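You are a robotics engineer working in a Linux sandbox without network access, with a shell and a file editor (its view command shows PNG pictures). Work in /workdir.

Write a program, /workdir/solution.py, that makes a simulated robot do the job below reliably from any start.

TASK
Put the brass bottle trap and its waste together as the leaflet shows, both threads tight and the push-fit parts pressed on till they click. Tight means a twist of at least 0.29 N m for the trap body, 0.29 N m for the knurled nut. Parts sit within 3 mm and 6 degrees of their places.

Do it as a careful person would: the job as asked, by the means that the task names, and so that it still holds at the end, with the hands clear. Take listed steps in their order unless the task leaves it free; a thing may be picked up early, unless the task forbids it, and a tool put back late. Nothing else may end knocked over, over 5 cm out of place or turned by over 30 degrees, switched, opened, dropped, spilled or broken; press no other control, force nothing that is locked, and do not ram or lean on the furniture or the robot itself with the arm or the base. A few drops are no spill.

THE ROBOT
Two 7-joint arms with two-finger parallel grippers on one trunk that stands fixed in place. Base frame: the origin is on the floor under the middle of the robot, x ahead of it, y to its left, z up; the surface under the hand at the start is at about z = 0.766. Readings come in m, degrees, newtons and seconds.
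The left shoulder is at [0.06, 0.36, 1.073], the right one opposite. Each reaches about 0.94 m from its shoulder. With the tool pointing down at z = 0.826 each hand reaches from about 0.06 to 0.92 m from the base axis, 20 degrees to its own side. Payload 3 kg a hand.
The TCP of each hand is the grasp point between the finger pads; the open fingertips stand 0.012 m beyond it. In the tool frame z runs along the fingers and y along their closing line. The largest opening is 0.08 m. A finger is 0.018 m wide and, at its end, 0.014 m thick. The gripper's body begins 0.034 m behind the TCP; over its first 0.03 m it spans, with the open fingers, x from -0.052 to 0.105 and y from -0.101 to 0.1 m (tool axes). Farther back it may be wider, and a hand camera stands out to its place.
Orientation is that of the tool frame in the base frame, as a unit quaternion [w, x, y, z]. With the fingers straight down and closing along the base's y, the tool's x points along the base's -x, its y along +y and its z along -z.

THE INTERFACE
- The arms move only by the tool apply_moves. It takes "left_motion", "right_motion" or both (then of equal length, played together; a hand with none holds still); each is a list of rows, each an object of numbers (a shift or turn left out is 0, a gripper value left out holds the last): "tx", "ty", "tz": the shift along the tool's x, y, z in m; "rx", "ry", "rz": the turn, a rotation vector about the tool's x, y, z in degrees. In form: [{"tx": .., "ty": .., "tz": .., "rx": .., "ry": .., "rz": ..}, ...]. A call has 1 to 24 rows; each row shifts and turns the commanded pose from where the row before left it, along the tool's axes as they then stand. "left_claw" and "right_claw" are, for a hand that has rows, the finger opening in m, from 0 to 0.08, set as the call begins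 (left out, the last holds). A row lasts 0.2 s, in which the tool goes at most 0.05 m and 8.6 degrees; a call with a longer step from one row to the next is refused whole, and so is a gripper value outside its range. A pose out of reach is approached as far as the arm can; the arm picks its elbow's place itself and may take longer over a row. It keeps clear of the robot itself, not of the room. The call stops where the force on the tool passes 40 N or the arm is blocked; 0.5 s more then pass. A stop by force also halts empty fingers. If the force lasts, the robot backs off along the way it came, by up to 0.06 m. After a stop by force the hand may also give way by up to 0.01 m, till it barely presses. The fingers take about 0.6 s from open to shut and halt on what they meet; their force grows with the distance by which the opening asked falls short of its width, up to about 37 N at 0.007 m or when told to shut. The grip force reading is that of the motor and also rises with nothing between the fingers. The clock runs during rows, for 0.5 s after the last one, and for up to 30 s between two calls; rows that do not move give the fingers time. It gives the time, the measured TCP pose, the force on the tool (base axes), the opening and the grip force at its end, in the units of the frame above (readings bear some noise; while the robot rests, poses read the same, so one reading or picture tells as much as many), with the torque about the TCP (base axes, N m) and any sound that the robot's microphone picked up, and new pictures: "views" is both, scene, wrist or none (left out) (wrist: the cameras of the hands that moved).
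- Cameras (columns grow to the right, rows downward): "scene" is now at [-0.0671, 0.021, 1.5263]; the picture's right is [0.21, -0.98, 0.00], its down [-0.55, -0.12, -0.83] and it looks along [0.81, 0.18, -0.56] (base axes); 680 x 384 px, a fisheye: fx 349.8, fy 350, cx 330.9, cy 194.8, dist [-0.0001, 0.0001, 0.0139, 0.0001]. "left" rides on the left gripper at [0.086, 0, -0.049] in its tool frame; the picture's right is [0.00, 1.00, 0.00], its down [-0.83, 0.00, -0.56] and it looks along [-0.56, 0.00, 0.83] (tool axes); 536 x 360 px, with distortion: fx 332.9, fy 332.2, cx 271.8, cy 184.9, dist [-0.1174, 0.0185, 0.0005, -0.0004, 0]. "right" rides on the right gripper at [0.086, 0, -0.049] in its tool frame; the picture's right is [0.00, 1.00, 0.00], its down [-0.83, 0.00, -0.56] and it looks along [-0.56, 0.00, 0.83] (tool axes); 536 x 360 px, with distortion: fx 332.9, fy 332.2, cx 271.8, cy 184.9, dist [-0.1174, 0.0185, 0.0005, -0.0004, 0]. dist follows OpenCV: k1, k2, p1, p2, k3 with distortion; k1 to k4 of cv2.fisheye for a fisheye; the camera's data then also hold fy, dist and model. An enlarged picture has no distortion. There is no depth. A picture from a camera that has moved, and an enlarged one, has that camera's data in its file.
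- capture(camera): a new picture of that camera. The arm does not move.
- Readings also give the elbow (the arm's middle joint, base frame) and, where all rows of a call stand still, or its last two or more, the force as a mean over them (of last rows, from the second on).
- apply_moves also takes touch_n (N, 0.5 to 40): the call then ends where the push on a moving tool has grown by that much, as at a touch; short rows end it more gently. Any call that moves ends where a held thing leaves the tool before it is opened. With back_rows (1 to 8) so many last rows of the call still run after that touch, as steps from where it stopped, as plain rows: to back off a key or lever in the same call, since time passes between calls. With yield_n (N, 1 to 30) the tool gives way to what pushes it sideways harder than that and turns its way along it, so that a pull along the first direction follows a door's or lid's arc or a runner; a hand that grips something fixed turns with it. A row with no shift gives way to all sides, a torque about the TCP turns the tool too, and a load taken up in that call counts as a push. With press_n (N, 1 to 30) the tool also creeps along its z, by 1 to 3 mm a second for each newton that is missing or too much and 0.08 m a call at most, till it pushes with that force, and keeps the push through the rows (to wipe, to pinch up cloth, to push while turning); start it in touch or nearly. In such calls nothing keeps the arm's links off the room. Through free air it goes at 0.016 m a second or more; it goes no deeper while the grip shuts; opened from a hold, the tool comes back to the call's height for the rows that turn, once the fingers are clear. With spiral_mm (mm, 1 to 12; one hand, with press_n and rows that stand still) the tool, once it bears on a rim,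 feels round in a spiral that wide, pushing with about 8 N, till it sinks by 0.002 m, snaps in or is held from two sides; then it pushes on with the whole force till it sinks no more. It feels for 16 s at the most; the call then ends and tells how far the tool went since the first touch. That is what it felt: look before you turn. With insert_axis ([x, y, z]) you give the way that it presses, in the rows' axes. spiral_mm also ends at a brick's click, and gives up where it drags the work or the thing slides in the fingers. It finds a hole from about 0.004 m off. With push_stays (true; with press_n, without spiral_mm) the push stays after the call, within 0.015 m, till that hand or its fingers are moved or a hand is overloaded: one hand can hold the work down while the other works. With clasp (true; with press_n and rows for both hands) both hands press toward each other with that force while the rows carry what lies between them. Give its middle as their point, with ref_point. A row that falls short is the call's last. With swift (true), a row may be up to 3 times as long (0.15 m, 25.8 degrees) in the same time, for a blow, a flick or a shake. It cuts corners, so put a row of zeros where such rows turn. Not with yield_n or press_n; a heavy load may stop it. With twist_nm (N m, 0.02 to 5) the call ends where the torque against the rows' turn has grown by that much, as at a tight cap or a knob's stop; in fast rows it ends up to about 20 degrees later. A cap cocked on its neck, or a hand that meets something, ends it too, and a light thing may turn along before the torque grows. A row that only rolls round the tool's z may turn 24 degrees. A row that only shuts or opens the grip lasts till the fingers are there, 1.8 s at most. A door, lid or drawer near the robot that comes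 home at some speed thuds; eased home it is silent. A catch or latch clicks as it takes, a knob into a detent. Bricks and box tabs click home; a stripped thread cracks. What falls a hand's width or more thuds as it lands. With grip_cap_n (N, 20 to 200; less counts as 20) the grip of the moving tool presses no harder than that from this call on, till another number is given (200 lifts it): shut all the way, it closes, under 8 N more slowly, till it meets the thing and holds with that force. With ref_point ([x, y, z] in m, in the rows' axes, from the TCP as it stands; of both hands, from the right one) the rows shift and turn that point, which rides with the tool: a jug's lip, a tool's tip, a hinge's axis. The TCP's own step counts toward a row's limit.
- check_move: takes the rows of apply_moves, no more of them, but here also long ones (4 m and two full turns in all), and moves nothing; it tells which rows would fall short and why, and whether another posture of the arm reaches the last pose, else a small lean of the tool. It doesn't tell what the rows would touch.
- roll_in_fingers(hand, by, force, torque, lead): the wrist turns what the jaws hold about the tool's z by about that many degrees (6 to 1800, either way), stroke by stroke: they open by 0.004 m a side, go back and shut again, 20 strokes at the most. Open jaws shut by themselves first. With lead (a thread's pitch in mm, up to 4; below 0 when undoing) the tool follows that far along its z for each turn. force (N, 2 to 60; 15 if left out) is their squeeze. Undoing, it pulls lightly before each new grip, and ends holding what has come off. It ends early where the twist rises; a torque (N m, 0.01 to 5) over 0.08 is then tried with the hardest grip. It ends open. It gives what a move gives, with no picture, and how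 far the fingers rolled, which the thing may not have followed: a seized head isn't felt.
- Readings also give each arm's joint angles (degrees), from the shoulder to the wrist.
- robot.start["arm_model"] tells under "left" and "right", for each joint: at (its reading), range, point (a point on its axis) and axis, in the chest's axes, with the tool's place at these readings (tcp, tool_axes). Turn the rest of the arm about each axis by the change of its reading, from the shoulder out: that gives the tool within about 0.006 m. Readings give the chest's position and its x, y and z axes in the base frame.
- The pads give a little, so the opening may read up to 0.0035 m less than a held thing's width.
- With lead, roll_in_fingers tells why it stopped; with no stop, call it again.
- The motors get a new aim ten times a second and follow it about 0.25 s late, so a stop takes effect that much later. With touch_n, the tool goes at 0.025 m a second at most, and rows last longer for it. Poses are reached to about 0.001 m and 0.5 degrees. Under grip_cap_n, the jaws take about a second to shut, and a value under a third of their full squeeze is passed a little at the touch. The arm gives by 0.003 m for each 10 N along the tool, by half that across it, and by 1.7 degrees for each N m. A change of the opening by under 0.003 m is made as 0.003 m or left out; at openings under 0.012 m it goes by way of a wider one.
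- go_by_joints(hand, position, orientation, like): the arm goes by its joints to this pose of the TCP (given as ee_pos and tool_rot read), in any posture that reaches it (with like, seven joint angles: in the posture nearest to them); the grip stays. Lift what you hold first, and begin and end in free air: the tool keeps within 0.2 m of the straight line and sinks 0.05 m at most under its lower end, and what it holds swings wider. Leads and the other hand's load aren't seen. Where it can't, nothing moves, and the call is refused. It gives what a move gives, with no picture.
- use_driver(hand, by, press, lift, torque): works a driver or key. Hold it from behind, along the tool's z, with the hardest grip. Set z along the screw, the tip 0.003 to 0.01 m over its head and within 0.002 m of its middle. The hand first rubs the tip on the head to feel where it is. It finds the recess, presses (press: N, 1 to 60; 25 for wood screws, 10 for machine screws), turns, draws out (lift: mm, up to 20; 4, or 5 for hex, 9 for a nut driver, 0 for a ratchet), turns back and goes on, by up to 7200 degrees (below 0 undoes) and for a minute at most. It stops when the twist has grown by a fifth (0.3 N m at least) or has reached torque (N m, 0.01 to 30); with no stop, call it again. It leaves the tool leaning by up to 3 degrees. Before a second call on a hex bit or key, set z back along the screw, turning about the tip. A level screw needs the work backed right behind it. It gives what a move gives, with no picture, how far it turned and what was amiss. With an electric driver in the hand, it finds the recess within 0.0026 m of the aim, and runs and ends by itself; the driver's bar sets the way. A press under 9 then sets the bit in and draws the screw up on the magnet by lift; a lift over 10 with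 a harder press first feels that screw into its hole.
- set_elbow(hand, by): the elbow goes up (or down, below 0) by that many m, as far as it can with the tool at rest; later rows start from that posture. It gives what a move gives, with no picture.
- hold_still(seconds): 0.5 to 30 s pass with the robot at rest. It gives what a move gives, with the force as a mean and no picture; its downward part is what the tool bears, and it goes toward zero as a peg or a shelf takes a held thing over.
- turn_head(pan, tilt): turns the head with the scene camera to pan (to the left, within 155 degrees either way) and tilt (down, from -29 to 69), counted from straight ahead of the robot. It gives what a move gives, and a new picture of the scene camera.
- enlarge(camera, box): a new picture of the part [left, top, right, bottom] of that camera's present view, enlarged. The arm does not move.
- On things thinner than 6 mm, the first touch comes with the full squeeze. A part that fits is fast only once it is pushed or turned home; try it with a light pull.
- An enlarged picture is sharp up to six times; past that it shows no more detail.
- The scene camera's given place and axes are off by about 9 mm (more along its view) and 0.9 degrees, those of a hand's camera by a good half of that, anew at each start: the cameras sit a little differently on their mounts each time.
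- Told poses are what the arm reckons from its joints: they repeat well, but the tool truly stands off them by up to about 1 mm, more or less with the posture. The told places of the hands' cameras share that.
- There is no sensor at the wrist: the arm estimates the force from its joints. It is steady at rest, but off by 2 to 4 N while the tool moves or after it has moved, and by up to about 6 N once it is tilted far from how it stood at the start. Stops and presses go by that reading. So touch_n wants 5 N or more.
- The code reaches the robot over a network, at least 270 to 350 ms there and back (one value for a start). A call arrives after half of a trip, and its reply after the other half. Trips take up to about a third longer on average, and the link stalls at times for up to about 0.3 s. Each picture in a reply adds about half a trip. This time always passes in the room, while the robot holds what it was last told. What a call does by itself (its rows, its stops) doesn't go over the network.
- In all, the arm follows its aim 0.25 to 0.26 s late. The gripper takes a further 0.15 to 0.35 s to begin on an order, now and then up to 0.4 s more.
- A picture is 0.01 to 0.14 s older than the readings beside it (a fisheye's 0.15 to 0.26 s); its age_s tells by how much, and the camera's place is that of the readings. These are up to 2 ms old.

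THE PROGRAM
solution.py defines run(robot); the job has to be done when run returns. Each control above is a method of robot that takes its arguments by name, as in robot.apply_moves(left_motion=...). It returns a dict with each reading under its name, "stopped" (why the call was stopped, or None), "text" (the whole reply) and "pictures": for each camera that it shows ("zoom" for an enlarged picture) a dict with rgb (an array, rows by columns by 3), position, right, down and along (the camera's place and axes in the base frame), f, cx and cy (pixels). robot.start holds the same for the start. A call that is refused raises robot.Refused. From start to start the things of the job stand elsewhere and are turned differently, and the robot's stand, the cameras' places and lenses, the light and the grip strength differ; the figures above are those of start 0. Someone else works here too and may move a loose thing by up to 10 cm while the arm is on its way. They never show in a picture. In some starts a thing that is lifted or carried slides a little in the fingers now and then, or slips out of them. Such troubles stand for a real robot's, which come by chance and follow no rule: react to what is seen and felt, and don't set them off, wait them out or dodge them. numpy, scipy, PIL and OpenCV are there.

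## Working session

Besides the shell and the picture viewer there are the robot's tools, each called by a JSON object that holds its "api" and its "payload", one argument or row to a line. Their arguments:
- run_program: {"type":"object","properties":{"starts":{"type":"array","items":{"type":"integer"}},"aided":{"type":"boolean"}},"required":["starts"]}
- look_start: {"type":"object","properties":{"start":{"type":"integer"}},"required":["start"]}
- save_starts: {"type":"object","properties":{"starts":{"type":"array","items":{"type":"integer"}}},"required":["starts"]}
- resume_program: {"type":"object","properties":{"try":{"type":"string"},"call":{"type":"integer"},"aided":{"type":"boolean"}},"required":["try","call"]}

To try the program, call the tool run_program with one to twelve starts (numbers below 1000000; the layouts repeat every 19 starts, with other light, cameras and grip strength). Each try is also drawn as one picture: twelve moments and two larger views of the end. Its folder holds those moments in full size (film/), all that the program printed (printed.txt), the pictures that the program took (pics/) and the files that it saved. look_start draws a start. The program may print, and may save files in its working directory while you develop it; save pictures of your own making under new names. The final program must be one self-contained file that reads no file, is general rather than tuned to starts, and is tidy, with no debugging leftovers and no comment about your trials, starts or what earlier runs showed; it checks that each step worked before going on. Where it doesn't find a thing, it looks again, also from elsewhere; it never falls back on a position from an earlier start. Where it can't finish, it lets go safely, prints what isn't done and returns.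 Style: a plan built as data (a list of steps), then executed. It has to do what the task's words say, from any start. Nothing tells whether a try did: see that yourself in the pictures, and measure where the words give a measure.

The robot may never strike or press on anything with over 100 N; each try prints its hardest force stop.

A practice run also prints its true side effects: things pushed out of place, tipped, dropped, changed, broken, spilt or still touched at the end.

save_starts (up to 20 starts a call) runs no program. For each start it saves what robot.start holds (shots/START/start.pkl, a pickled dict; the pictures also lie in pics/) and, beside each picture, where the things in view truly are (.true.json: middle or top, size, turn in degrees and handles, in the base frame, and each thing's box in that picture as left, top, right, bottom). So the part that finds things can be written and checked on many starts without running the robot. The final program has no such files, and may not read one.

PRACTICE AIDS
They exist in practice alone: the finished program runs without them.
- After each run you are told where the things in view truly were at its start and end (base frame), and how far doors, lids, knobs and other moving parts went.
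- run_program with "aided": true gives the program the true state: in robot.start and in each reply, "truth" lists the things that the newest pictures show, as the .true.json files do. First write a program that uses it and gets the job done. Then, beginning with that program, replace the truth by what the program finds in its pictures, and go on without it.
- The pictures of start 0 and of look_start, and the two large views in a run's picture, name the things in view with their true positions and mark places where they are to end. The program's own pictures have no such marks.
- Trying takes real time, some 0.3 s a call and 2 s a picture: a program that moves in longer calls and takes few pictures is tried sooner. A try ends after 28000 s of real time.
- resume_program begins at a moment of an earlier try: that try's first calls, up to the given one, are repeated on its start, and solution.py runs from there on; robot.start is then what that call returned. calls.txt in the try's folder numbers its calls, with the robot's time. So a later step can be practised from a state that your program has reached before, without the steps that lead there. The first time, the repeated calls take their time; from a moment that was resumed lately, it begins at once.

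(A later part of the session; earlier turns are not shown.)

```bash
cd /workdir; cat src/g_*.py src/h_*.py src/i_*.py
```

```text
def grip_on(part, pose, ground, yaw, tilt):
    """The tool's pose in the part's frame for a grip, or None if the pads would not get hold."""
    dip = FINGERTIP * np.cos(np.radians(tilt)) + 0.009 * abs(np.sin(np.radians(tilt)))
    grip = tool_pose(Z * max(part.pinch * MM, part.tips * MM + dip), yaw, tilt) @ shift(-Y * part.wall * MM)
    down = -(pose @ grip)[2, 2]
    if down < 0.5:
        return None
    tips = apply(pose @ grip, np.array([[-0.009, 0, FINGERTIP], [0.009, 0, FINGERTIP]]))
    grip = grip @ shift(-Z * max(0, ground + 1.2 * MM - tips[:, 2].min()) / down)
    contact = apply(inverse(grip), Z * part.pinch * MM)
    return grip if abs(contact[0]) < 0.007 and contact[2] < 0.011 else None


class Fitter(Bench):
    """Putting the parts on the trap."""

    def __init__(self, robot):
        super().__init__(robot)
        self.origin = None
        self.failed_grips = []

    def put_on(self, step):
        part, room = step.part, self.room
        if self.origin and not self.hand.load and part not in (*room.loose, *room.fitted):
            self.inspect(step)
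        if not self.hand.load and part not in room.fitted:
            self.take(step)
        if self.hand.load:
            self.insert(step)
        self.settle(step)
        self.origin, self.failed_grips = None, []

    def placings(self, step, held):
        """The ways to bring a held part down on the trap."""
        headings = YAWS if step.heading is None else [step.heading]
        return [Option(0, [self.room.on_axis(height, heading) @ inverse(held)
                           for height in (step.mouth + HOVER, step.mouth + 3, step.release)])
                for heading in headings]

    def plan_grip(self, step):
        """Choose the hand and the grip with which the part can be both taken and put on."""
        part, room = step.part, self.room
        poses = [room.loose[part]]
        if part.reversible and lean_of(poses[0]) > 45:
            poses.append(poses[0] @ turn(X * 180, part.shape.centre))
        ground = room.ground(part.middle(poses[0]))[2]
        snug = (part, *room.fitted) if ground + 0.03 < poses[0][2, 3] else (part,)
        best, limit = None, np.inf
        for tilt, pose in itertools.product((0,) if part.wall else TILTS, poses):
            grips = [grip_on(part, pose, ground, yaw, tilt) for yaw in YAWS]
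            tools = [pose @ grip for grip in grips if grip is not None]
            options = [Option(abs(tilt) / 60 + self.grip_cost(pose, tool),
                              [tool @ shift(-Z * 0.08), tool @ shift(-Z * 0.03), tool, shift(Z * 0.04) @ tool])
                       for tool in tools]
            for hand in sorted(self.hands, key=lambda hand: hand is not self.hand):
                extra = 0 if hand is self.hand else 0.2
                taking = best_option(room, hand.arm, options, hand_balls(opening_for(part, 14)), snug, limit - extra)
                if taking is None:
                    continue
                grip = inverse(pose) @ taking.path[2]
                placing = best_option(room, hand.arm, self.placings(replace(step, heading=None), inverse(grip)),
                                      hand_balls(opening_for(part, 10)), room.fitted, limit - extra - taking.cost)
                if placing:
                    best, limit = (hand, pose, taking, grip), taking.cost + placing.cost + extra
        if best is None:
            raise Trouble("there is no way to grip it")
        self.hand, room.loose[part] = best[:2]
        return best[2:]

    def grip_cost(self, pose, tool):
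        """A good grip is from above, with level jaws, shows what lies under the part and is untried."""
        under = unit(apply(inverse(tool @ self.hand.mount) @ pose, -Z * HOVER * MM))
        return (((180 - lean_of(tool)) / 40) ** 2 + 20 * tool[2, 1] ** 2 + 1.5 * (abs(under[1]) > 0.43)
                + sum(abs(tool[:3, 1] @ other[:3, 1]) > 0.85 for other in self.failed_grips))

    def close_in(self, step):
        """Bring the open hand up to the part, looking at it from afar and from near. Gives the grip."""
        part, room = step.part, self.room
        for _ in range(6):
            if part not in room.loose:
                self.find(part)
            taking, grip = self.plan_grip(step)
            self.travel(taking)
            hand, pose = self.hand, room.loose[part]
            hand.open(opening_for(part, 14))
            seen = self.examine(part)
            if seen is None or not agree(part, pose, seen, 0.015):
                continue
            pose, tool = seen, seen @ grip
            hand.glide(tool @ shift(-Z * (0.026 + max(0, part.highest(pose) - tool[2, 3]))))
            seen = self.examine(part)
            if seen is not None and agree(part, pose, seen, 0.004):
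                return grip
            hand.glide(tool @ shift(-Z * 0.08))
        raise Trouble("it is never where it was seen")

    def take(self, step):
        part, room = step.part, self.room
        grip = self.close_in(step)
        hand, tool = self.hand, room.loose[part] @ grip
        self.failed_grips.append(tool)
        near = tool @ shift(-Z * np.linalg.norm((hand.pose - tool)[:3, 3]))
        hand.glide(near)
        hand.feel(tool, 7, 0.004)
        if np.linalg.norm((hand.measured - tool)[:3, 3]) > 0.003:
            hand.glide(near)
            raise Trouble("the fingers met something on their way down")
        width = hand.shut(20 if part.wall else 200) / MM
        if not part.width - 3.8 < width < part.width + 2:
            hand.open(opening_for(part, 14))
            hand.glide(near)
            raise Trouble(f"the fingers shut to {width:.1f} mm")
        self.origin = room.loose.pop(part), tool, hand.joints
        hand.load = part, inverse(grip)
        hand.glide(shift(Z * 0.03) @ hand.pose, 0.015)

    def line_up(self, step):
        """Hold the part over the trap, and measure both. Gives its pose at height 0 on the axis."""
        part, room, hand = step.part, self.room, self.hand
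        for _ in range(3):
            held = hand.load[1]
            self.travel(self.choose(self.placings(step, held), opening_for(part, 10), room.fitted, [hand]))
            tool, mouth = hand.measured, room.on_axis(step.mouth)[:3, 3]
            pose = tool @ held
            view = hand.look([mouth, pose[:3, 3], apply(pose, Z * part.shape.height)], 0.042)
            lever, blockers = part.middle(pose) - tool[:3, 3], hand.solids()[:6]
            likely = level(0.003) + [swing(tool[:3, axis], 3, lever) for axis in (0, 1)]
            possible = [slide(np.cross(Z, tool[:3, 1]), 0.008), slide(Z, 0.01), swing(tool[:3, 1], 20, lever)]
            hit = fit(view, part, pose, likely, blockers)
            slid = fit(view, part, pose, possible, blockers)[1]
            score, seen = better(hit, fit(view, part, slid, likely + [slide(Z, 0.002)], blockers))
            if score > 0.35:
                hand.load = part, inverse(tool) @ seen
            self.locate_trap(view, step.onto)
            if lean_of(hand.pose @ hand.load[1]) < 6:
                return room.heading_of(hand.pose @ hand.load[1])
        raise Trouble("it keeps shifting in the fingers")

    def insert(self, step):
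        """Lower the held part onto the trap and let go of it."""
        part, room, hand = step.part, self.room, self.hand
        self.sounds.clear()
        for attempt in range(3):
            heading = self.line_up(step)
            held = hand.load[1]
            over, down = (room.on_axis(height, heading) @ inverse(held)
                          for height in (step.mouth + 3, step.release - 3))
            hand.glide(over, 0.015)
            hand.feel(down, 6 if part.wall else 8, 0.001 if part.wall else 0.002)
            if attempt and not part.wall and room.height_of(hand.measured @ held) > step.mouth - 2.5:
                hand.play([hand.pose] * 3, press_n=10, spiral_mm=3, insert_axis=(hand.pose[:3, :3].T @ -Z).tolist())
                down = shift(Z * (down - hand.pose)[2, 3]) @ hand.pose
                hand.feel(down, 8)
            if part.wall or room.height_of(hand.measured @ held) < step.mouth - 2.5:
                break
            hand.glide(over)
        else:
            raise Trouble("it does not go on")
        if step.click:
            hand.glide(shift(-Z * 0.006) @ down, MM, touch_n=18)
        hand.open(opening_for(part, 9))
        room.fitted[part] = shift(Z * step.rest * MM) @ turn(Z * heading)
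        hand.glide(hand.pose @ shift(-Z * 0.06), 0.02)

    def inspect(self, step):
        """Look at a part on the trap from above, and note how it sits. Gives its pose, or None."""
        part, room = step.part, self.room
        seat = room.kit @ room.fitted[part] if part in room.fitted else room.on_axis(step.rest)
        top = apply(seat, Z * part.shape.height)
        centre, radius = (part.middle(seat) + top) / 2, part.shape.reach + 0.03
        camera = self.hand.measured @ self.hand.mount
        way = apply(inverse(camera), centre)
        if unit(way)[2] > 0.9 and way[2] < 0.23 and camera[2, 3] > top[2] + 0.03:
            view = self.hand.look(centre, radius)
        else:
            view = self.look_down_on(room.on_axis(max(step.mouth, room.height_of(shift(top))))[:3, 3], radius + 0.02)
        room.fitted[part] = inverse(room.kit) @ seat
        self.locate_trap(view, step.onto)
        seat = room.kit @ room.fitted.pop(part)
        blockers = self.hand.solids() + room.stack()
        turning = [swing(Z, 12)] if part.extras else []
        hit = fit(view, part, seat, [slide(Z, 0.0015)] + level(0.0005) + turning, blockers)
        starts = [shift(Z * rise * MM) @ seat @ turn(lean, part.shape.centre)
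                  for rise in np.arange(3, step.mouth - step.rest + 8, 8)
                  for lean in (0 * X, *(20 * circle(1, 0.8)))]
        blur = blurs_for(view, part, centre)[0]
        rough = [search(view, part, pose, [slide(Z, 0.004)] + leaning(8), blur, blockers) for pose in starts]
        for _, pose in sorted(rough, key=lambda hit: -hit[0])[:3]:
            hit = better(hit, fit(view, part, pose, [slide(Z, 0.002)] + level(0.002) + leaning(5), blockers))
        score, pose = hit
        skin = apply(pose, part.shape.skin(0.004))
        skin = skin[view.shows(skin) & unhidden(view, skin, part.solids(pose) + blockers)]
        if score < 0.4 or view.share(view.coloured(part.colour), skin) < 0.4:
            return None
        room.fitted[part] = shift(Z * step.rest * MM) @ turn(Z * room.heading_of(pose))
        return pose

    def settle(self, step):
        """Check that the part sits in its place and has clicked; press it down till it has."""
        part, room = step.part, self.room
        for presses in range(4):
            pose = self.inspect(step)
            if pose is None:
                raise Trouble("it is not seen on the trap")
            seated = abs(room.height_of(pose) - step.rest) < 2 and lean_of(pose) < 3.5
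            clicked = any("snap" in sound or "click" in sound for sound in self.sounds)
            if seated and (clicked or not step.click or presses):
                return
            if presses < 3:
                self.press(step, pose, presses)
        del room.fitted[part]
        room.loose[part] = pose
        raise Trouble("it does not go down to its seat")

    def press(self, step, pose, presses):
        """Press a part on the trap down with the fingertips, one of them on its higher side."""
        part, room = step.part, self.room
        opening, ledge = part.ledge[0] * MM, step.rest + part.ledge[1]
        top = max(ledge, room.height_of(shift(Z * part.highest(pose)))) + 6
        high_side = heading_of(room.kit[:3, :3].T @ pose[:3, 2]) + 90 * presses
        options = []
        for yaw, tilt in itertools.product(YAWS, (0, 15, -15, -62, -75)):
            tool = tool_pose(0 * Z, yaw, tilt) @ shift([-0.009 * np.sign(tilt), 0, -FINGERTIP])
            above, down = room.on_axis(top) @ tool, room.on_axis(ledge + 1) @ tool
            options.append(Option(abs(tilt) / 15 + 2 * abs(np.cos(np.radians(yaw - high_side))),
                                  [above @ shift(-Z * 0.04), above, down]))
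        option = self.choose(options, opening, room.fitted)
        self.travel(option)
        hand, kit = self.hand, room.kit
        hand.open(opening)
        self.locate_trap(hand.look(part.middle(pose), part.shape.reach + 0.03), step.onto)
        away, above, down = (room.kit @ inverse(kit) @ tool for tool in option.path)
        hand.glide(above, 0.02)
        hand.glide(shift(-Z * 0.014) @ down, MM, touch_n=31 if step.click else 12)
        hand.glide(above, 0.02)
        hand.glide(away @ shift(-Z * 0.02))

    def recover(self):
        """After trouble: put down what is held where it came from, and clear the hand."""
        hand = self.hand
        if hand.load:
            part, (pose, tool, joints) = hand.load[0], self.origin
            self.travel(Option(0, [shift(Z * 0.04) @ tool], joints))
            hand.feel(shift(-Z * 0.003) @ tool, 7)
            hand.open(opening_for(part, 9))
            self.room.loose[part] = pose
            hand.glide(hand.pose @ shift(-Z * 0.06))


def opening_for(part, play):
    return min(0.08, (part.width + play) * MM)


PITCH = 2.0
TURNS = 3
TIGHT = 0.47


class Plumber(Fitter):
    """Screwing the threaded parts tight."""

    def __init__(self, robot):
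        super().__init__(robot)
        self.turned = {}

    def screw_tight(self, step):
        part, room = step.part, self.room
        self.turned.setdefault(part, 0.0)
        tool, span = self.take_up_strokes(step)
        hand, roll = self.hand, lean_of(tool) > 179

        def at(angle, turned):
            """The tool at an angle along its stroke, when the part has been turned so far."""
            height = part.seat + PITCH * max(0, TURNS - turned / 360)
            return room.on_axis(height, -angle) @ tool

        def sweep(first, last, per_row, driving, **guard):
            angles = np.linspace(first, last, int(abs(last - first) / per_row) + 2)[1:]
            return hand.play([at(angle, self.turned[part] + driving * (angle - first)) for angle in angles], **guard)

        angle, twist = 0.0, 0.0
        for _ in range(60):
            if angle > span - 12:
                sweep(angle, 0, 22 if roll else 8.4, False)
                angle = 0.0
            if abs(hand.shut() / MM - part.width + 1) > 3:
                hand.open(opening_for(part, 10))
                raise Trouble("the fingers do not get hold of it")
            free = 360 * TURNS - 25 - self.turned[part]
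            if twist > 0.22:
                stopped = sweep(angle, angle + 1.5 + (TIGHT + 0.05 - twist) / 0.035, 2, True)
            elif free > 5:
                stopped = sweep(angle, min(span, angle + free), 12 if roll else 8.4, True, twist_nm=0.5)
            else:
                stopped = sweep(angle, span, 2.5, True, twist_nm=0.45)
            reached = span / 2 + wrapped(-room.heading_of(hand.measured @ inverse(tool)) - span / 2)
            angle, self.turned[part] = reached, self.turned[part] + reached - angle
            if stopped or free <= 5 or twist > 0.22:
                twist = self.let_go_and_weigh(part)
            hand.open(opening_for(part, 10))
            if twist >= TIGHT:
                break
            if self.turned[part] > 360 * (TURNS + 2):
                break
        if not roll:
            sweep(angle, 0, 8.4, False)
        hand.glide(hand.pose @ shift(-Z * 0.05), 0.02)
        self.check_thread(step, twist)

    def let_go_and_weigh(self, part):
        """The twist that the fingers hold: the drop in the torque as they open."""
        hand = self.hand
        hand.play([hand.pose] * 3)
        held = hand.reading("moment")[2]
        hand.open(opening_for(part, 10))
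        hand.play([hand.pose] * 3)
        return held - hand.reading("moment")[2]

    def take_up_strokes(self, step):
        """Bring a hand round the part, at the beginning of the longest stroke that it can make.

        Gives the tool's pose there in the frame of the part, and the stroke's angle.
        """
        part, room = step.part, self.room
        height = part.seat + PITCH * max(0, TURNS - self.turned[part] / 360)
        room.fitted[part] = shift(Z * (height * MM - room.fitted[part][2, 3])) @ room.fitted[part]
        options = []
        for span, tilt, yaw in itertools.product(step.strokes, step.tilts, YAWS):
            tool = tool_pose(Z * step.grip * MM, yaw, tilt)
            tool = shift(-0.004 * tool[:3, 2] * [1, 1, 0]) @ tool
            arc = [room.on_axis(height, -angle) @ tool for angle in np.linspace(0, span, 7)]
            options.append(Option(250 / span + abs(tilt - step.tilts[0]) / 30, [arc[0] @ shift(-Z * 0.05), *arc]))
        option = self.choose(options, opening_for(part, 10), room.fitted)
        self.travel(option)
        tool = inverse(room.on_axis(height)) @ option.path[1]
        span = 6 * -rotation_of(option.path[2] @ inverse(option.path[1]))[2]
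        self.hand.open(opening_for(part, 10))
        self.locate_trap(self.hand.look(part.middle(room.pose_of(part)), part.shape.reach + 0.03), part)
        if self.hand.feel(room.on_axis(height) @ tool, 8, 0.005):
            self.hand.glide(option.path[0])
            raise Trouble("the fingers met something on their way in")
        return tool, span

    def check_thread(self, step, twist):
        part, room = step.part, self.room
        room.fitted[part] = shift(Z * part.seat * MM) @ turn(Z * (step.heading or 0))
        pose = self.inspect(PutOn(part, step.onto, part.seat + 8, part.seat, part.seat))
        if part not in room.fitted:
            room.fitted[part] = shift(Z * part.seat * MM) @ turn(Z * (step.heading or 0))
        if twist < TIGHT:
            raise Trouble(f"the twist is only {twist:.2f} N m")
        if pose is None or abs(room.height_of(pose) - part.seat) > 2:
            raise Trouble("it is not screwed home")


# ---------------------------------------------------------------- the plan

@dataclass
class Prepare:
    words: str
    action: str

    def do(self, plumber):
        getattr(plumber, self.action)()


@dataclass
class PutOn:
    """Put a part on the trap. The heights are those of its foot over the board, in mm."""
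    part: Part
    onto: Part
    mouth: float            # where it first meets the trap if it is off the axis
    release: float          # how far it is carried down
    rest: float             # where it comes to rest
    click: bool = False
    heading: float = None

    @property
    def words(self):
        return f"put the {self.part.name} on the {self.onto.name}" + " till it clicks" * self.click

    def do(self, plumber):
        plumber.put_on(self)


@dataclass
class Screw:
    """Screw a part tight, gripped so many mm over its foot, with one of the tilts and strokes."""
    part: Part
    onto: Part
    grip: float
    tilts: tuple
    strokes: tuple
    heading: float = None

    @property
    def words(self):
        return f"screw the {self.part.name} tight"

    def do(self, plumber):
        plumber.screw_tight(self)


PLAN = [
    Prepare("find the bottle", "find_kit"),
    Prepare("measure the bottle's place", "measure_kit"),
    Prepare("find the parts", "find_parts"),
    PutOn(BLACK_SEAL, BOTTLE, mouth=83, release=81.5, rest=66),
    PutOn(BODY, BOTTLE, mouth=83, release=77, rest=77, heading=-80),
    Screw(BODY, BOTTLE, grip=66.5, tilts=(0,), strokes=(180, 140, 100), heading=-90),
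    PutOn(TUBE, BODY, mouth=137, release=93, rest=93),
    PutOn(WASHER, TUBE, mouth=203, release=166, rest=137),
    PutOn(NUT, TUBE, mouth=187, release=164, rest=134),
    Screw(NUT, BODY, grip=13, tilts=(-62, -72, -82), strokes=(100, 80, 60)),
    PutOn(WASTE, TUBE, mouth=203, release=187, rest=187, click=True),
    PutOn(WHITE_SEAL, WASTE, mouth=237, release=235.5, rest=231),
    PutOn(FLANGE, WASTE, mouth=237, release=225, rest=225, click=True),
    PutOn(CATCHER, FLANGE, mouth=243, release=225, rest=225),
    PutOn(DOME, CATCHER, mouth=261, release=251, rest=251, click=True),
    Prepare("take the hands clear", "park_both"),
]
LOOSE_PARTS = [step.part for step in PLAN if isinstance(step, PutOn)]
TRIES = 5


def attempt(plumber, step):
    """Do a step, again if need be. Tells whether it worked."""
    for _ in range(TRIES):
        try:
            step.do(plumber)
            return True
        except (Trouble, plumber.robot.Refused) as trouble:
            print(f"Trying to {step.words}: {trouble}")
        try:
            plumber.recover()
        except (Trouble, plumber.robot.Refused) as trouble:
            print(f"Putting it back: {trouble}")
    return False


def run(robot):
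    plumber = Plumber(robot)
    for index, step in enumerate(PLAN):
        if not attempt(plumber, step):
            attempt(plumber, PLAN[-1])
            print("Not done:", "; ".join(step.words for step in PLAN[index:-1] or [step]))
            return
    print("The trap is put together.")
```

```bash
cd /workdir; cat src/c_*.py; cat dev/hook.py; cat dev/lg.sh
```

```text
# ---------------------------------------------------------------- seeing

BINS = 12
# A colour is a range of blue over red (1 for grey) and a range of brightness (1 for the median).
COLOURS = {"brass": ((0, 0.5), (0, 9)), "blue": ((1.5, 99), (0, 9)),
           "white": ((0.8, 1.25), (1.1, 9)), "dark": ((0.7, 1.5), (0, 0.7))}


class View:
    """An enlarged picture, with the pose of its camera and that camera's blue over red for grey."""

    def __init__(self, picture, correction, grey):
        self.rgb = picture["rgb"]
        self.grey = grey
        self.told = camera_pose(picture)
        self.camera = self.told @ correction
        self.f = picture["f"]
        self.centre = np.array([picture["cx"], picture["cy"]])
        self.size = np.array(self.rgb.shape[1::-1])
        self.maps = {}

    @property
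    def eye(self):
        return self.camera[:3, 3]

    def project(self, points):
        local = apply(inverse(self.camera), points)
        return self.centre + self.f * local[..., :2] / np.maximum(local[..., 2:], MM)

    def shows(self, points):
        pixels = self.project(points)
        return ((pixels > 2) & (pixels < self.size - 3)).all(axis=-1)

    def coloured(self, colour):
        """The mask of the pixels of a colour."""
        image = cv2.GaussianBlur(self.rgb.astype(np.float32) + 3, (0, 0), 1)
        tint, light = image[..., 2] / image[..., 0] / self.grey, image[..., 0] / np.median(image[..., 0])
        (cold, warm), (dim, bright) = COLOURS[colour]
        return ((tint > cold) & (tint < warm) & (light > dim) & (light < bright)).astype(np.uint8)

    def share(self, mask, points):
        """The share of the points (along the last axis but one) that fall on the mask."""
        pixels = np.clip(np.round(self.project(points)), 0, self.size - 1).astype(int)
        return (mask[pixels[..., 1], pixels[..., 0]] * self.shows(points)).mean(axis=-1)

    def blank(self, mask, solids):
        """Clear the mask where the solids stand."""
        for shape, pose in solids:
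            pixels = self.project(apply(pose, shape.skin(shape.reach / 8)))
            cv2.fillConvexPoly(mask, cv2.convexHull(np.clip(pixels, -2e4, 2e4).astype(np.int32)), 0)

    def edge_maps(self, blur):
        """For each edge direction, how clearly each pixel shows such an edge; stacked."""
        if blur not in self.maps:
            image = cv2.GaussianBlur(np.log(self.rgb.astype(np.float32) + 25), (0, 0), blur)
            gx, gy = cv2.Sobel(image, -1, 1, 0) / 8, cv2.Sobel(image, -1, 0, 1) / 8
            xx, xy, yy = (gx * gx).sum(2), (gx * gy).sum(2), (gy * gy).sum(2)
            energy = xx + yy + 1e-9
            weight = np.sqrt(energy) / (np.sqrt(energy) + 0.024 / blur ** 0.8)
            angles = np.arange(BINS) * np.pi / BINS
            self.maps[blur] = np.vstack([
                weight * cv2.pow((c * c * xx + 2 * c * s * xy + s * s * yy) / energy, 6)
                for c, s in np.c_[np.cos(angles), np.sin(angles)].astype(np.float32)])
        return self.maps[blur]

    def agreement(self, pixels, normals, blur):
        """How well each of several outlines (rows of pixels) lies on edges, from 0 to 1."""
        layer = np.round(np.arctan2(normals[:, 1], normals[:, 0]) * BINS / np.pi) % BINS
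        height = len(self.rgb)
        rows = np.clip(pixels[..., 1], 0, height - 1) + (layer * height).astype(np.float32)
        return np.concatenate([
            cv2.remap(self.edge_maps(blur), np.ascontiguousarray(pixels[i:i + 30000, :, 0]),
                      rows[i:i + 30000], cv2.INTER_LINEAR).mean(axis=1)
            for i in range(0, len(rows), 30000)])


def camera_pose(picture):
    pose = shift(picture["position"])
    axes = np.array([picture["right"], picture["down"], picture["along"]]).T
    pose[:3, :3] = Rotation.from_matrix(axes).as_matrix()
    return pose


def unhidden(view, points, solids):
    """Which of the points none of the solids hides from the camera."""
    seen = np.ones(len(points), bool)
    for shape, pose in solids:
        local = apply(inverse(pose), points[seen]).astype(np.float32)
        ways = unit(apply(inverse(pose), view.eye) - local).astype(np.float32)
        nearest = ((shape.centre - local) * ways).sum(axis=1)
        first = np.maximum(nearest - shape.reach, 0.5 * MM)[:, None]
        steps = (first + np.arange(0, 2 * shape.reach, 0.6 * MM)).astype(np.float32)
        seen[seen] = ~shape.holds(local[:, None] + steps[..., None] * ways[:, None]).any(axis=1)
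    return seen


def outline(view, part, pose, blockers, gap):
    """The part's visible edge points, about gap pixels apart, and their normals in the picture."""
    step = gap * np.linalg.norm(part.middle(pose) - view.eye) / view.f
    points, tangents = [], []
    for shape, place in part.solids(pose):
        local, ways = shape.edges(apply(inverse(place), view.eye), step)
        points.append(apply(place, local))
        tangents.append(ways @ place[:3, :3].T)
    points, tangents = np.vstack(points), np.vstack(tangents)
    seen = view.shows(points)
    seen[seen] = unhidden(view, points[seen], part.solids(pose) + list(blockers))
    points, tangents = points[seen], tangents[seen]
    ways = view.project(points + 1e-4 * tangents) - view.project(points)
    return points, unit(ways[:, ::-1] * [-1, 1] + 1e-9)


def slide(way, span):
    """A freedom of a fit: a shift along a direction, by up to span either way."""
    return np.r_[way, 0, 0, 0], span


def swing(axis, span, lever=np.zeros(3)):
    """A freedom of a fit: a turn about an axis, from which a lever leads to the part's middle."""
    return np.r_[np.cross(np.radians(axis), lever), axis], span


def level(span):
    return [slide(X, span), slide(Y, span)]


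def leaning(span):
    return [swing(X, span), swing(Y, span)]


def search(view, part, pose, freedoms, blur, blockers=(), rounds=0):
    """The best pose on a grid over the freedoms, then refined in so many rounds; with its score."""
    points, normals = outline(view, part, pose, blockers, 3 + 1.5 * blur)
    if len(points) < 25:
        return 0.0, pose
    twists = np.array([twist for twist, _ in freedoms])
    middle = part.middle(pose)
    speeds = twists[:, None, :3] + np.cross(np.radians(twists[:, None, 3:]), points - middle)
    pixels = view.project(points)
    slopes = (view.project(points + 1e-5 * speeds) - pixels) / 1e-5
    steps = 0.9 * blur / np.sqrt(((slopes * normals).sum(axis=2) ** 2).mean(axis=1) + 1e-6)
    counts = [int(span / step + 0.5) for (_, span), step in zip(freedoms, steps)]
    grid = np.stack(np.meshgrid(*[np.arange(-n, n + 1) for n in counts]), -1).reshape(-1, len(counts))
    around = np.array(list(itertools.product((0, -1, 1), repeat=len(counts))))
    limits = np.array([span for _, span in freedoms]) + 2 * steps
    flat = slopes.reshape(len(counts), -1).astype(np.float32)
    best = np.zeros(len(counts))
    for _ in range(rounds + 1):
        trials = np.clip(best + grid * steps, -limits, limits)
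        moved = (trials.astype(np.float32) @ flat).reshape(len(trials), -1, 2) + pixels.astype(np.float32)
        scores = view.agreement(moved, normals, blur) - 0.015 * ((trials / limits) ** 2).sum(axis=1)
        if not grid[scores.argmax()].any() or grid is not around:
            steps = steps / 2
        best, grid = trials[scores.argmax()], around
    twist = best @ twists
    return float(scores.max()), shift(twist[:3]) @ turn(twist[3:], middle) @ pose


def scale_of(view, part, point):
    """Half the size of the part at a point, in pixels."""
    return view.f * part.shape.reach / np.linalg.norm(point - view.eye)


def blurs_for(view, part, point):
    scale = scale_of(view, part, point)
    return (4, 2) if scale > 80 else (2,) if scale > 40 else (1.2,)


def fit(view, part, pose, freedoms, blockers=()):
    """Fit the part's outline to the picture, from coarse to fine. Gives the score and the pose."""
    for blur in blurs_for(view, part, part.middle(pose)):
        _, pose = search(view, part, pose, freedoms, blur, blockers, rounds=6)
        freedoms = [(twist, span / 6) for twist, span in freedoms]
    return search(view, part, pose, freedoms, 1.2, blockers, rounds=10)


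def better(likely, possible):
    """Of two fits the likely one, unless the other is clearly better."""
    return possible if possible[0] > likely[0] + 0.06 else likely


def evidence(view, part, score, pose, blockers=()):
    """How much speaks for a fit: one that accounts for more edges counts for more."""
    return (score - 0.25) * len(outline(view, part, pose, blockers, 6)[0])


def scan(view, part, spots, mask):
    """Fits of the part, upright or at rest on its side, at those spots where the mask suits it."""
    gaps = cv2.distanceTransform(1 - mask, cv2.DIST_L2, 3)
    middles = spots + Z * part.shape.height / 3
    spots = spots[view.share(gaps < scale_of(view, part, spots.mean(axis=0)), middles[:, None]) > 0]
    if not len(spots):
        return []
    rough, skin = [], np.vstack([apply(pose, shape.skin(part.shape.reach / 6))
                                 for shape, pose in part.solids(np.eye(4)) if shape is not STAND])
    for lean in (0, *part.rests):
        for heading in range(0, 360, 20) if lean or part.extras else [0]:
            rest = part.resting(lean, heading)
            sample = shift(spots.mean(axis=0)) @ rest
            seen = apply(rest, skin[unhidden(view, apply(sample, skin), part.solids(sample))])
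            fills = view.share(gaps < 1.5, spots[:, None] + seen[::len(seen) // 30 + 1])
            for i in peaks(spots, fills):
                blur = blurs_for(view, part, spots[i])[0]
                score, pose = search(view, part, shift(spots[i]) @ rest, level(0.008), blur)
                rough.append((evidence(view, part, score * fills[i], pose), fills[i], pose))
    hits = []
    for _, fill, pose in sorted(rough, key=lambda hit: -hit[0]):
        if len(hits) < 8 and not any(agree(part, pose, other, 0.02, 35) for _, other in hits):
            score, pose = fit(view, part, pose, lying_freely(part, pose, 0.004))
            hits.append((score * fill ** 0.5, pose))
    return sorted(hits, key=lambda hit: -evidence(view, part, *hit))


def agree(part, one, other, distance, angle=11):
    """Whether two poses of a part are alike."""
    ways = (0, 2) if part.extras else (2,)
    return (np.linalg.norm(part.middle(one) - part.middle(other)) < distance
            and all(one[:3, way] @ other[:3, way] > np.cos(np.radians(angle)) for way in ways))


def lying_freely(part, pose, span):
    """The freedoms of a part that rests on a level surface."""
    return level(span) + ([swing(Z, 12)] if lean_of(pose) > 10 or part.extras else [])


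def peaks(spots, fills):
    """The indices of the best filled spots, well apart from each other."""
    fills = fills.copy()
    while fills.max() > 0.6:
        best = fills.argmax()
        fills[np.linalg.norm(spots - spots[best], axis=1) < 0.03] = 0
        yield best


def calibrate(sightings, guess):
    """A camera's error on its mount and the place of a point, from sightings of that point.

    A sighting is the told pose of the camera and where the point was seen in its frame.
    """
    def correction(unknowns):
        return shift(unknowns[:3] * MM) @ turn(unknowns[3:6])

    def misses(unknowns):
        point = guess + unknowns[6:] * MM
        rows = [unknowns[:3] / 30, unknowns[3:6] / 3]
        for told, seen in sightings:
            miss = (apply(inverse(told @ correction(unknowns)), point) - seen) / MM
            rows.append(miss - 0.7 * unit(seen) * (miss @ unit(seen)))
        return np.concatenate(rows)

    result = least_squares(misses, np.zeros(9))
    return correction(result.x), guess + result.x[6:] * MM, abs(result.fun[6:]).max() * MM



# ================================================================ development hook
import time as _time, pickle as _pickle, traceback as _tb
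np.set_printoptions(precision=2, suppress=True, linewidth=250)
_LOG = open("log.txt", "w"); _S = dict(n=0, clock=0, truth=[], pic=0, views=[], p=None)
def _log(*a): print("%4d %5.0f" % (_S["n"], _S["clock"]), *a, file=_LOG, flush=True)
_NAMES = {"bottle": "trap bottle", "flange": "waste flange", "dome": "waste dome"}
def _truth(part):
    for t in _S["truth"] or []:
        if t["name"] == _NAMES.get(part.name, part.name): return "TRUE %s yaw %s tilt %s z %s" % (t["centre"], t["yaw"], t["tilt"], t["foot_top_z"])
    return ""
def _pose(part, T):
    return "None" if T is None else "mid %s lean %.1f head %.1f foot %.1f" % ((part.middle(T) * 1e3), lean_of(T), heading_of(T[:3, 0]), T[2, 3] * 1e3)
class _Proxy:
    def __init__(s, r): s.r = r; s.start = r.start; s.Refused = r.Refused
    def __getattr__(s, name):
        f = getattr(s.r, name)
        def call(**k):
            try: rep = f(**k)
            except s.r.Refused as e:
                _log("REFUSED", name, str(e)[:300]); raise
            _S["n"] += 1; _S["clock"] = rep.get("clock", _S["clock"])
            if rep.get("truth"): _S["truth"] = rep["truth"]
            h = k.get("hand") or ("left" if "left_motion" in k else "right" if "right_motion" in k else None)
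            if h:
                extra = [l for l in rep["text"].split("\n") if not l.startswith(("left_", "right_", "clock", "chest", "head ", "left joints allow", "right joints allow", "stops so far", "stopped in"))]
                T = shift(rep[h + "_ee_pos"]); T[:3, :3] = Rotation.from_quat(np.roll(rep[h + "_tool_rot"], -1)).as_matrix()
                _log("   ", name[:5], h[0], len(k.get(h + "_motion", [])), {a.replace(h, ""): (round(b, 4) if isinstance(b, float) else b) for a, b in k.items() if not isinstance(b, list) and a != "hand"} or "",
                     T[:3, 3] * 1e3, "y%.1f l%.1f" % (wrapped(heading_of(T[:3, 1]) - 90), 180 - lean_of(T)), "F", rep[h + "_wrist_force"], "M", rep[h + "_moment"], "w%.1f" % (rep[h + "_gripper_width"] * 1e3),
                     "q", np.round(rep[h + "_joint angles"]).astype(int), (rep["stopped"] or "")[:70], extra or "")
            return rep
        return call
_fits = []
_fit0 = fit
def fit(view, part, pose, freedoms, blockers=()):
    hit = _fit0(view, part, pose, freedoms, blockers); _fits.append((view, part, hit[0], hit[1], list(blockers))); return hit
_look0 = Camera.look
def _look(s, *a):
    v = _look0(s, *a); v.n = _S["n"]; v.cam = s.name; _S["view"] = v; return v
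Camera.look = _look
def _draw(tag, view, items):
    im = cv2.resize(view.rgb, None, fx=2, fy=2, interpolation=cv2.INTER_CUBIC)
    for part, T, bl in items:
        for u in view.project(outline(view, part, T, bl, 5)[0]): cv2.circle(im, (int((2 * u[0] + .5) * 8), int((2 * u[1] + .5) * 8)), 8, (255, 0, 255), -1, cv2.LINE_AA, shift=3)
    cv2.putText(im, "%d %s" % (view.n, tag), (5, 24), 0, .8, (0, 255, 0), 2); cv2.imwrite("v%04d_%s.jpg" % (view.n, tag.split()[0]), im[..., ::-1], [1, 85])
def _keep(kind, view, **k):
    view.maps = {}; v = {a: b for a, b in view.__dict__.items()}; _pickle.dump(dict(kind=kind, view=v, truth=_S["truth"], **k), open("k%04d_%s.pkl" % (view.n, kind), "wb"))
def _state(p):
    h = p.hand
    return dict(kit=p.room.kit.copy(), fitted={a.name: b for a, b in p.room.fitted.items()}, loose={a.name: b for a, b in p.room.loose.items()}, tool=h.measured, width=float(h.reading("gripper_width")), load=h.load and (h.load[0].name, h.load[1]))
def _wrap(cls, name, after):
    f = getattr(cls, name)
    def g(s, *a, **k):
        i = len(_fits); st = _state(s) if s.room else None
        try: r = f(s, *a, **k)
        except Trouble as e:
            _log(name, "TROUBLE", e)
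            if name == "line_up": after(s, a, None, _fits[i:], st)
            raise
        after(s, a, r, _fits[i:], st); return r
    setattr(cls, name, g)
def _sc(fs, part): return " ".join("%.2f" % f[2] for f in fs if f[1] is part)
def _a_examine(s, a, r, fs, st):
    _log("EXAMINE", a[0].name, _sc(fs, a[0]), _pose(a[0], r), _truth(a[0])); _draw("examine " + a[0].name, _S["view"], [(a[0], fs[-1][3] if r is None else r, fs[-1][4])]); _keep("examine", _S["view"], part=a[0].name, state=st, result=r)
def _a_locate(s, a, r, fs, st): _log("LOCATE", a[1].name, "%.2f" % fs[-1][2], "kit", s.room.kit[:3, 3] * 1e3, "moved", (s.room.kit - st["kit"])[:2, 3] * 1e3, "fine", (s.room.pose_of(a[1]) - fs[-1][3])[:2, 3] * 1e3, _truth(a[1])); _S["loc"] = (fs[-1][1], s.room.pose_of(a[1]), fs[-1][4])
def _a_line(s, a, r, fs, st):
    part, h = a[0].part, s.hand
    if h.load and fs:
        d = (h.measured @ h.load[1]); e = h.measured @ st["load"][1]
        _log("LINEUP", part.name, _sc(fs, part), "in-hand change", (part.middle(d) - part.middle(e)) * 1e3, "foot", (d - e)[:3, 3] * 1e3, rotation_of(d @ inverse(e)), _pose(part, d), _truth(part))
        _draw("lineup " + part.name, _S["view"], [(part, d, h.solids()[:6]), _S["loc"]]); _keep("lineup", _S["view"], part=part.name, state=st, after=_state(s))
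def _a_inspect(s, a, r, fs, st):
    part = a[0].part; _log("INSPECT", part.name, _sc(fs, part), _pose(part, r), "height %.1f" % s.room.height_of(r) if r is not None else "", _truth(part))
    _draw("inspect " + part.name, _S["view"], [(part, fs[-1][3] if r is None else r, fs[-1][4]), _S["loc"]]); _keep("inspect", _S["view"], part=part.name, state=st, after=_state(s), result=r)
def _a_survey(s, a, r, fs, st):
    for part in a[1]: _log("SURVEY", part.name, _pose(part, s.room.loose.get(part)))
    for v in a[0]: _draw("survey", v, [(p, T, []) for p, T in s.room.loose.items()]); _keep("survey", v, state=st)
def _a_cal(s, a, r, fs, st): _log("CAL", a[0].side, _sc(fs, BOTTLE), "kit", s.room.kit[:3, 3] * 1e3, "%.2f" % heading_of(s.room.kit[:3, 0]), a[0].camera.correction[:3, 3] * 1e3, rotation_of(a[0].camera.correction), _truth(BOTTLE))
_wrap(Bench, "examine", _a_examine); _wrap(Bench, "locate_trap", _a_locate); _wrap(Fitter, "line_up", _a_line); _wrap(Fitter, "inspect", _a_inspect); _wrap(Bench, "survey", _a_survey); _wrap(Bench, "calibrate_from", _a_cal)
_wrap(Bench, "touch_bottle", lambda s, a, r, fs, st: _log("TOUCH lift %.1f" % (r * 1e3)))
_wrap(Plumber, "let_go_and_weigh", lambda s, a, r, fs, st: _log("TWIST %.2f turned %.1f" % (r, s.turned[a[0]])))
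_wrap(Fitter, "press", lambda s, a, r, fs, st: _log("PRESSED", a[0].part.name))
_attempt0 = attempt
_UNTIL = None
def attempt(p, step):
    if _UNTIL is not None and step is not PLAN[-1] and PLAN.index(step) >= _UNTIL: return False
    _log("=====", PLAN.index(step), step.words, "cpu %.0f" % _time.process_time())
    if p.room:
        _pickle.dump(dict(state=_state(p), corr=[h.camera.correction for h in p.hands], grey=[h.camera.grey for h in p.hands] + [p.head.grey], pose=[h.pose for h in p.hands], opening=[h.opening for h in p.hands], side=p.hand.side, head=p.head_pose, turned={a.name: b for a, b in p.turned.items()}, n=_S["n"]), open("step%02d.pkl" % PLAN.index(step), "wb"))
    try: return _attempt0(p, step)
    except Exception:
        _log(_tb.format_exc()); print(_tb.format_exc()[-600:]); return False
_run0 = run
def run(robot):
    _run0(_Proxy(robot)); _log("END")
#!/bin/bash
# lg.sh run from to : compact log lines between call numbers
awk -v a=$2 -v b=$3 '$1>=a && $1<=b' /workdir/runs/$1/log.txt | sed -e "s/  */ /g" -e "s/stopped in row [0-9]* ([a-z]* hand): the //" -e "s/force on the tool changed.*\?\[/TOUCH [/" -e "s/'//g" -e 's/\[ /[/g' -e 's/, / /g' | cut -c1-${4:-190}
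```

```bash
cd /workdir; ls runs/017_start9 | head -30; cat runs/017_start9/printed.txt | head -30; grep -n "STEP\|TWIST" runs/017_start9/log.txt | head -40
```

```text
calls.txt
film
film.png
k0030_survey.pkl
k0031_survey.pkl
k0032_survey.pkl
k0033_survey.pkl
k0036_examine.pkl
k0038_examine.pkl
k0045_lineup.pkl
k0050_inspect.pkl
k0058_inspect.pkl
k0065_inspect.pkl
k0068_examine.pkl
k0070_examine.pkl
k0077_lineup.pkl
k0082_inspect.pkl
k0383_inspect.pkl
k0689_inspect.pkl
k0995_inspect.pkl
k1216_inspect.pkl
k1226_inspect.pkl
log.txt
pics
printed.txt
solution.py
step01.pkl
step02.pkl
step03.pkl
step04.pkl
Trying to screw the trap body tight: the twist is only -0.17 N m
Trying to screw the trap body tight: the twist is only 0.00 N m
Trying to screw the trap body tight: the twist is only -0.07 N m
Trying to screw the trap body tight: the twist is only -0.12 N m
Trying to screw the trap body tight: the twist is only 0.11 N m
Not done: screw the trap body tight; put the inlet tube on the trap body; put the blue washer on the inlet tube; put the knurled nut on the inlet tube; screw the knurled nut tight; put the waste body on the inlet tube till it clicks; put the white seal on the waste body; put the flange on the waste body till it clicks; put the hair catcher on the flange; put the dome on the hair catcher till it clicks
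129: 114   314 TWIST 0.02 turned 1081.7
136: 120   327 TWIST -0.22 turned 1106.5
142: 125   335 TWIST -0.36 turned 1108.1
148: 130   342 TWIST -0.30 turned 1109.7
154: 135   350 TWIST 0.02 turned 1110.8
160: 140   358 TWIST -0.07 turned 1111.5
166: 145   365 TWIST -0.01 turned 1112.4
172: 150   373 TWIST -0.04 turned 1112.7
178: 155   380 TWIST -0.15 turned 1113.6
184: 160   388 TWIST -0.11 turned 1114.4
190: 165   395 TWIST -0.15 turned 1114.8
196: 170   403 TWIST -0.14 turned 1115.6
202: 175   412 TWIST -0.02 turned 1133.9
208: 180   420 TWIST -0.19 turned 1133.6
214: 185   427 TWIST -0.03 turned 1133.9
220: 190   435 TWIST -0.12 turned 1134.0
226: 195   442 TWIST 0.00 turned 1134.5
232: 200   450 TWIST -0.07 turned 1135.1
238: 205   457 TWIST -0.05 turned 1136.5
244: 210   464 TWIST -0.09 turned 1137.9
250: 215   472 TWIST -0.15 turned 1139.5
256: 220   482 TWIST -0.11 turned 1155.9
262: 225   489 TWIST -0.02 turned 1156.3
268: 230   497 TWIST -0.14 turned 1156.8
274: 235   504 TWIST 0.00 turned 1157.8
280: 240   512 TWIST -0.06 turned 1158.3
286: 245   519 TWIST -0.03 turned 1159.2
292: 250   527 TWIST -0.02 turned 1160.0
298: 255   534 TWIST -0.17 turned 1161.2
304: 260   544 TWIST -0.16 turned 1178.9
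310: 265   552 TWIST -0.02 turned 1179.2
316: 270   559 TWIST -0.02 turned 1179.5
322: 275   566 TWIST -0.02 turned 1180.1
328: 280   574 TWIST -0.05 turned 1180.9
334: 285   581 TWIST -0.05 turned 1181.8
340: 290   594 TWIST -0.04 turned 1224.5
346: 295   601 TWIST -0.06 turned 1224.9
352: 300   609 TWIST 0.00 turned 1225.6
358: 305   616 TWIST -0.04 turned 1226.4
364: 310   624 TWIST -0.03 turned 1227.2
```

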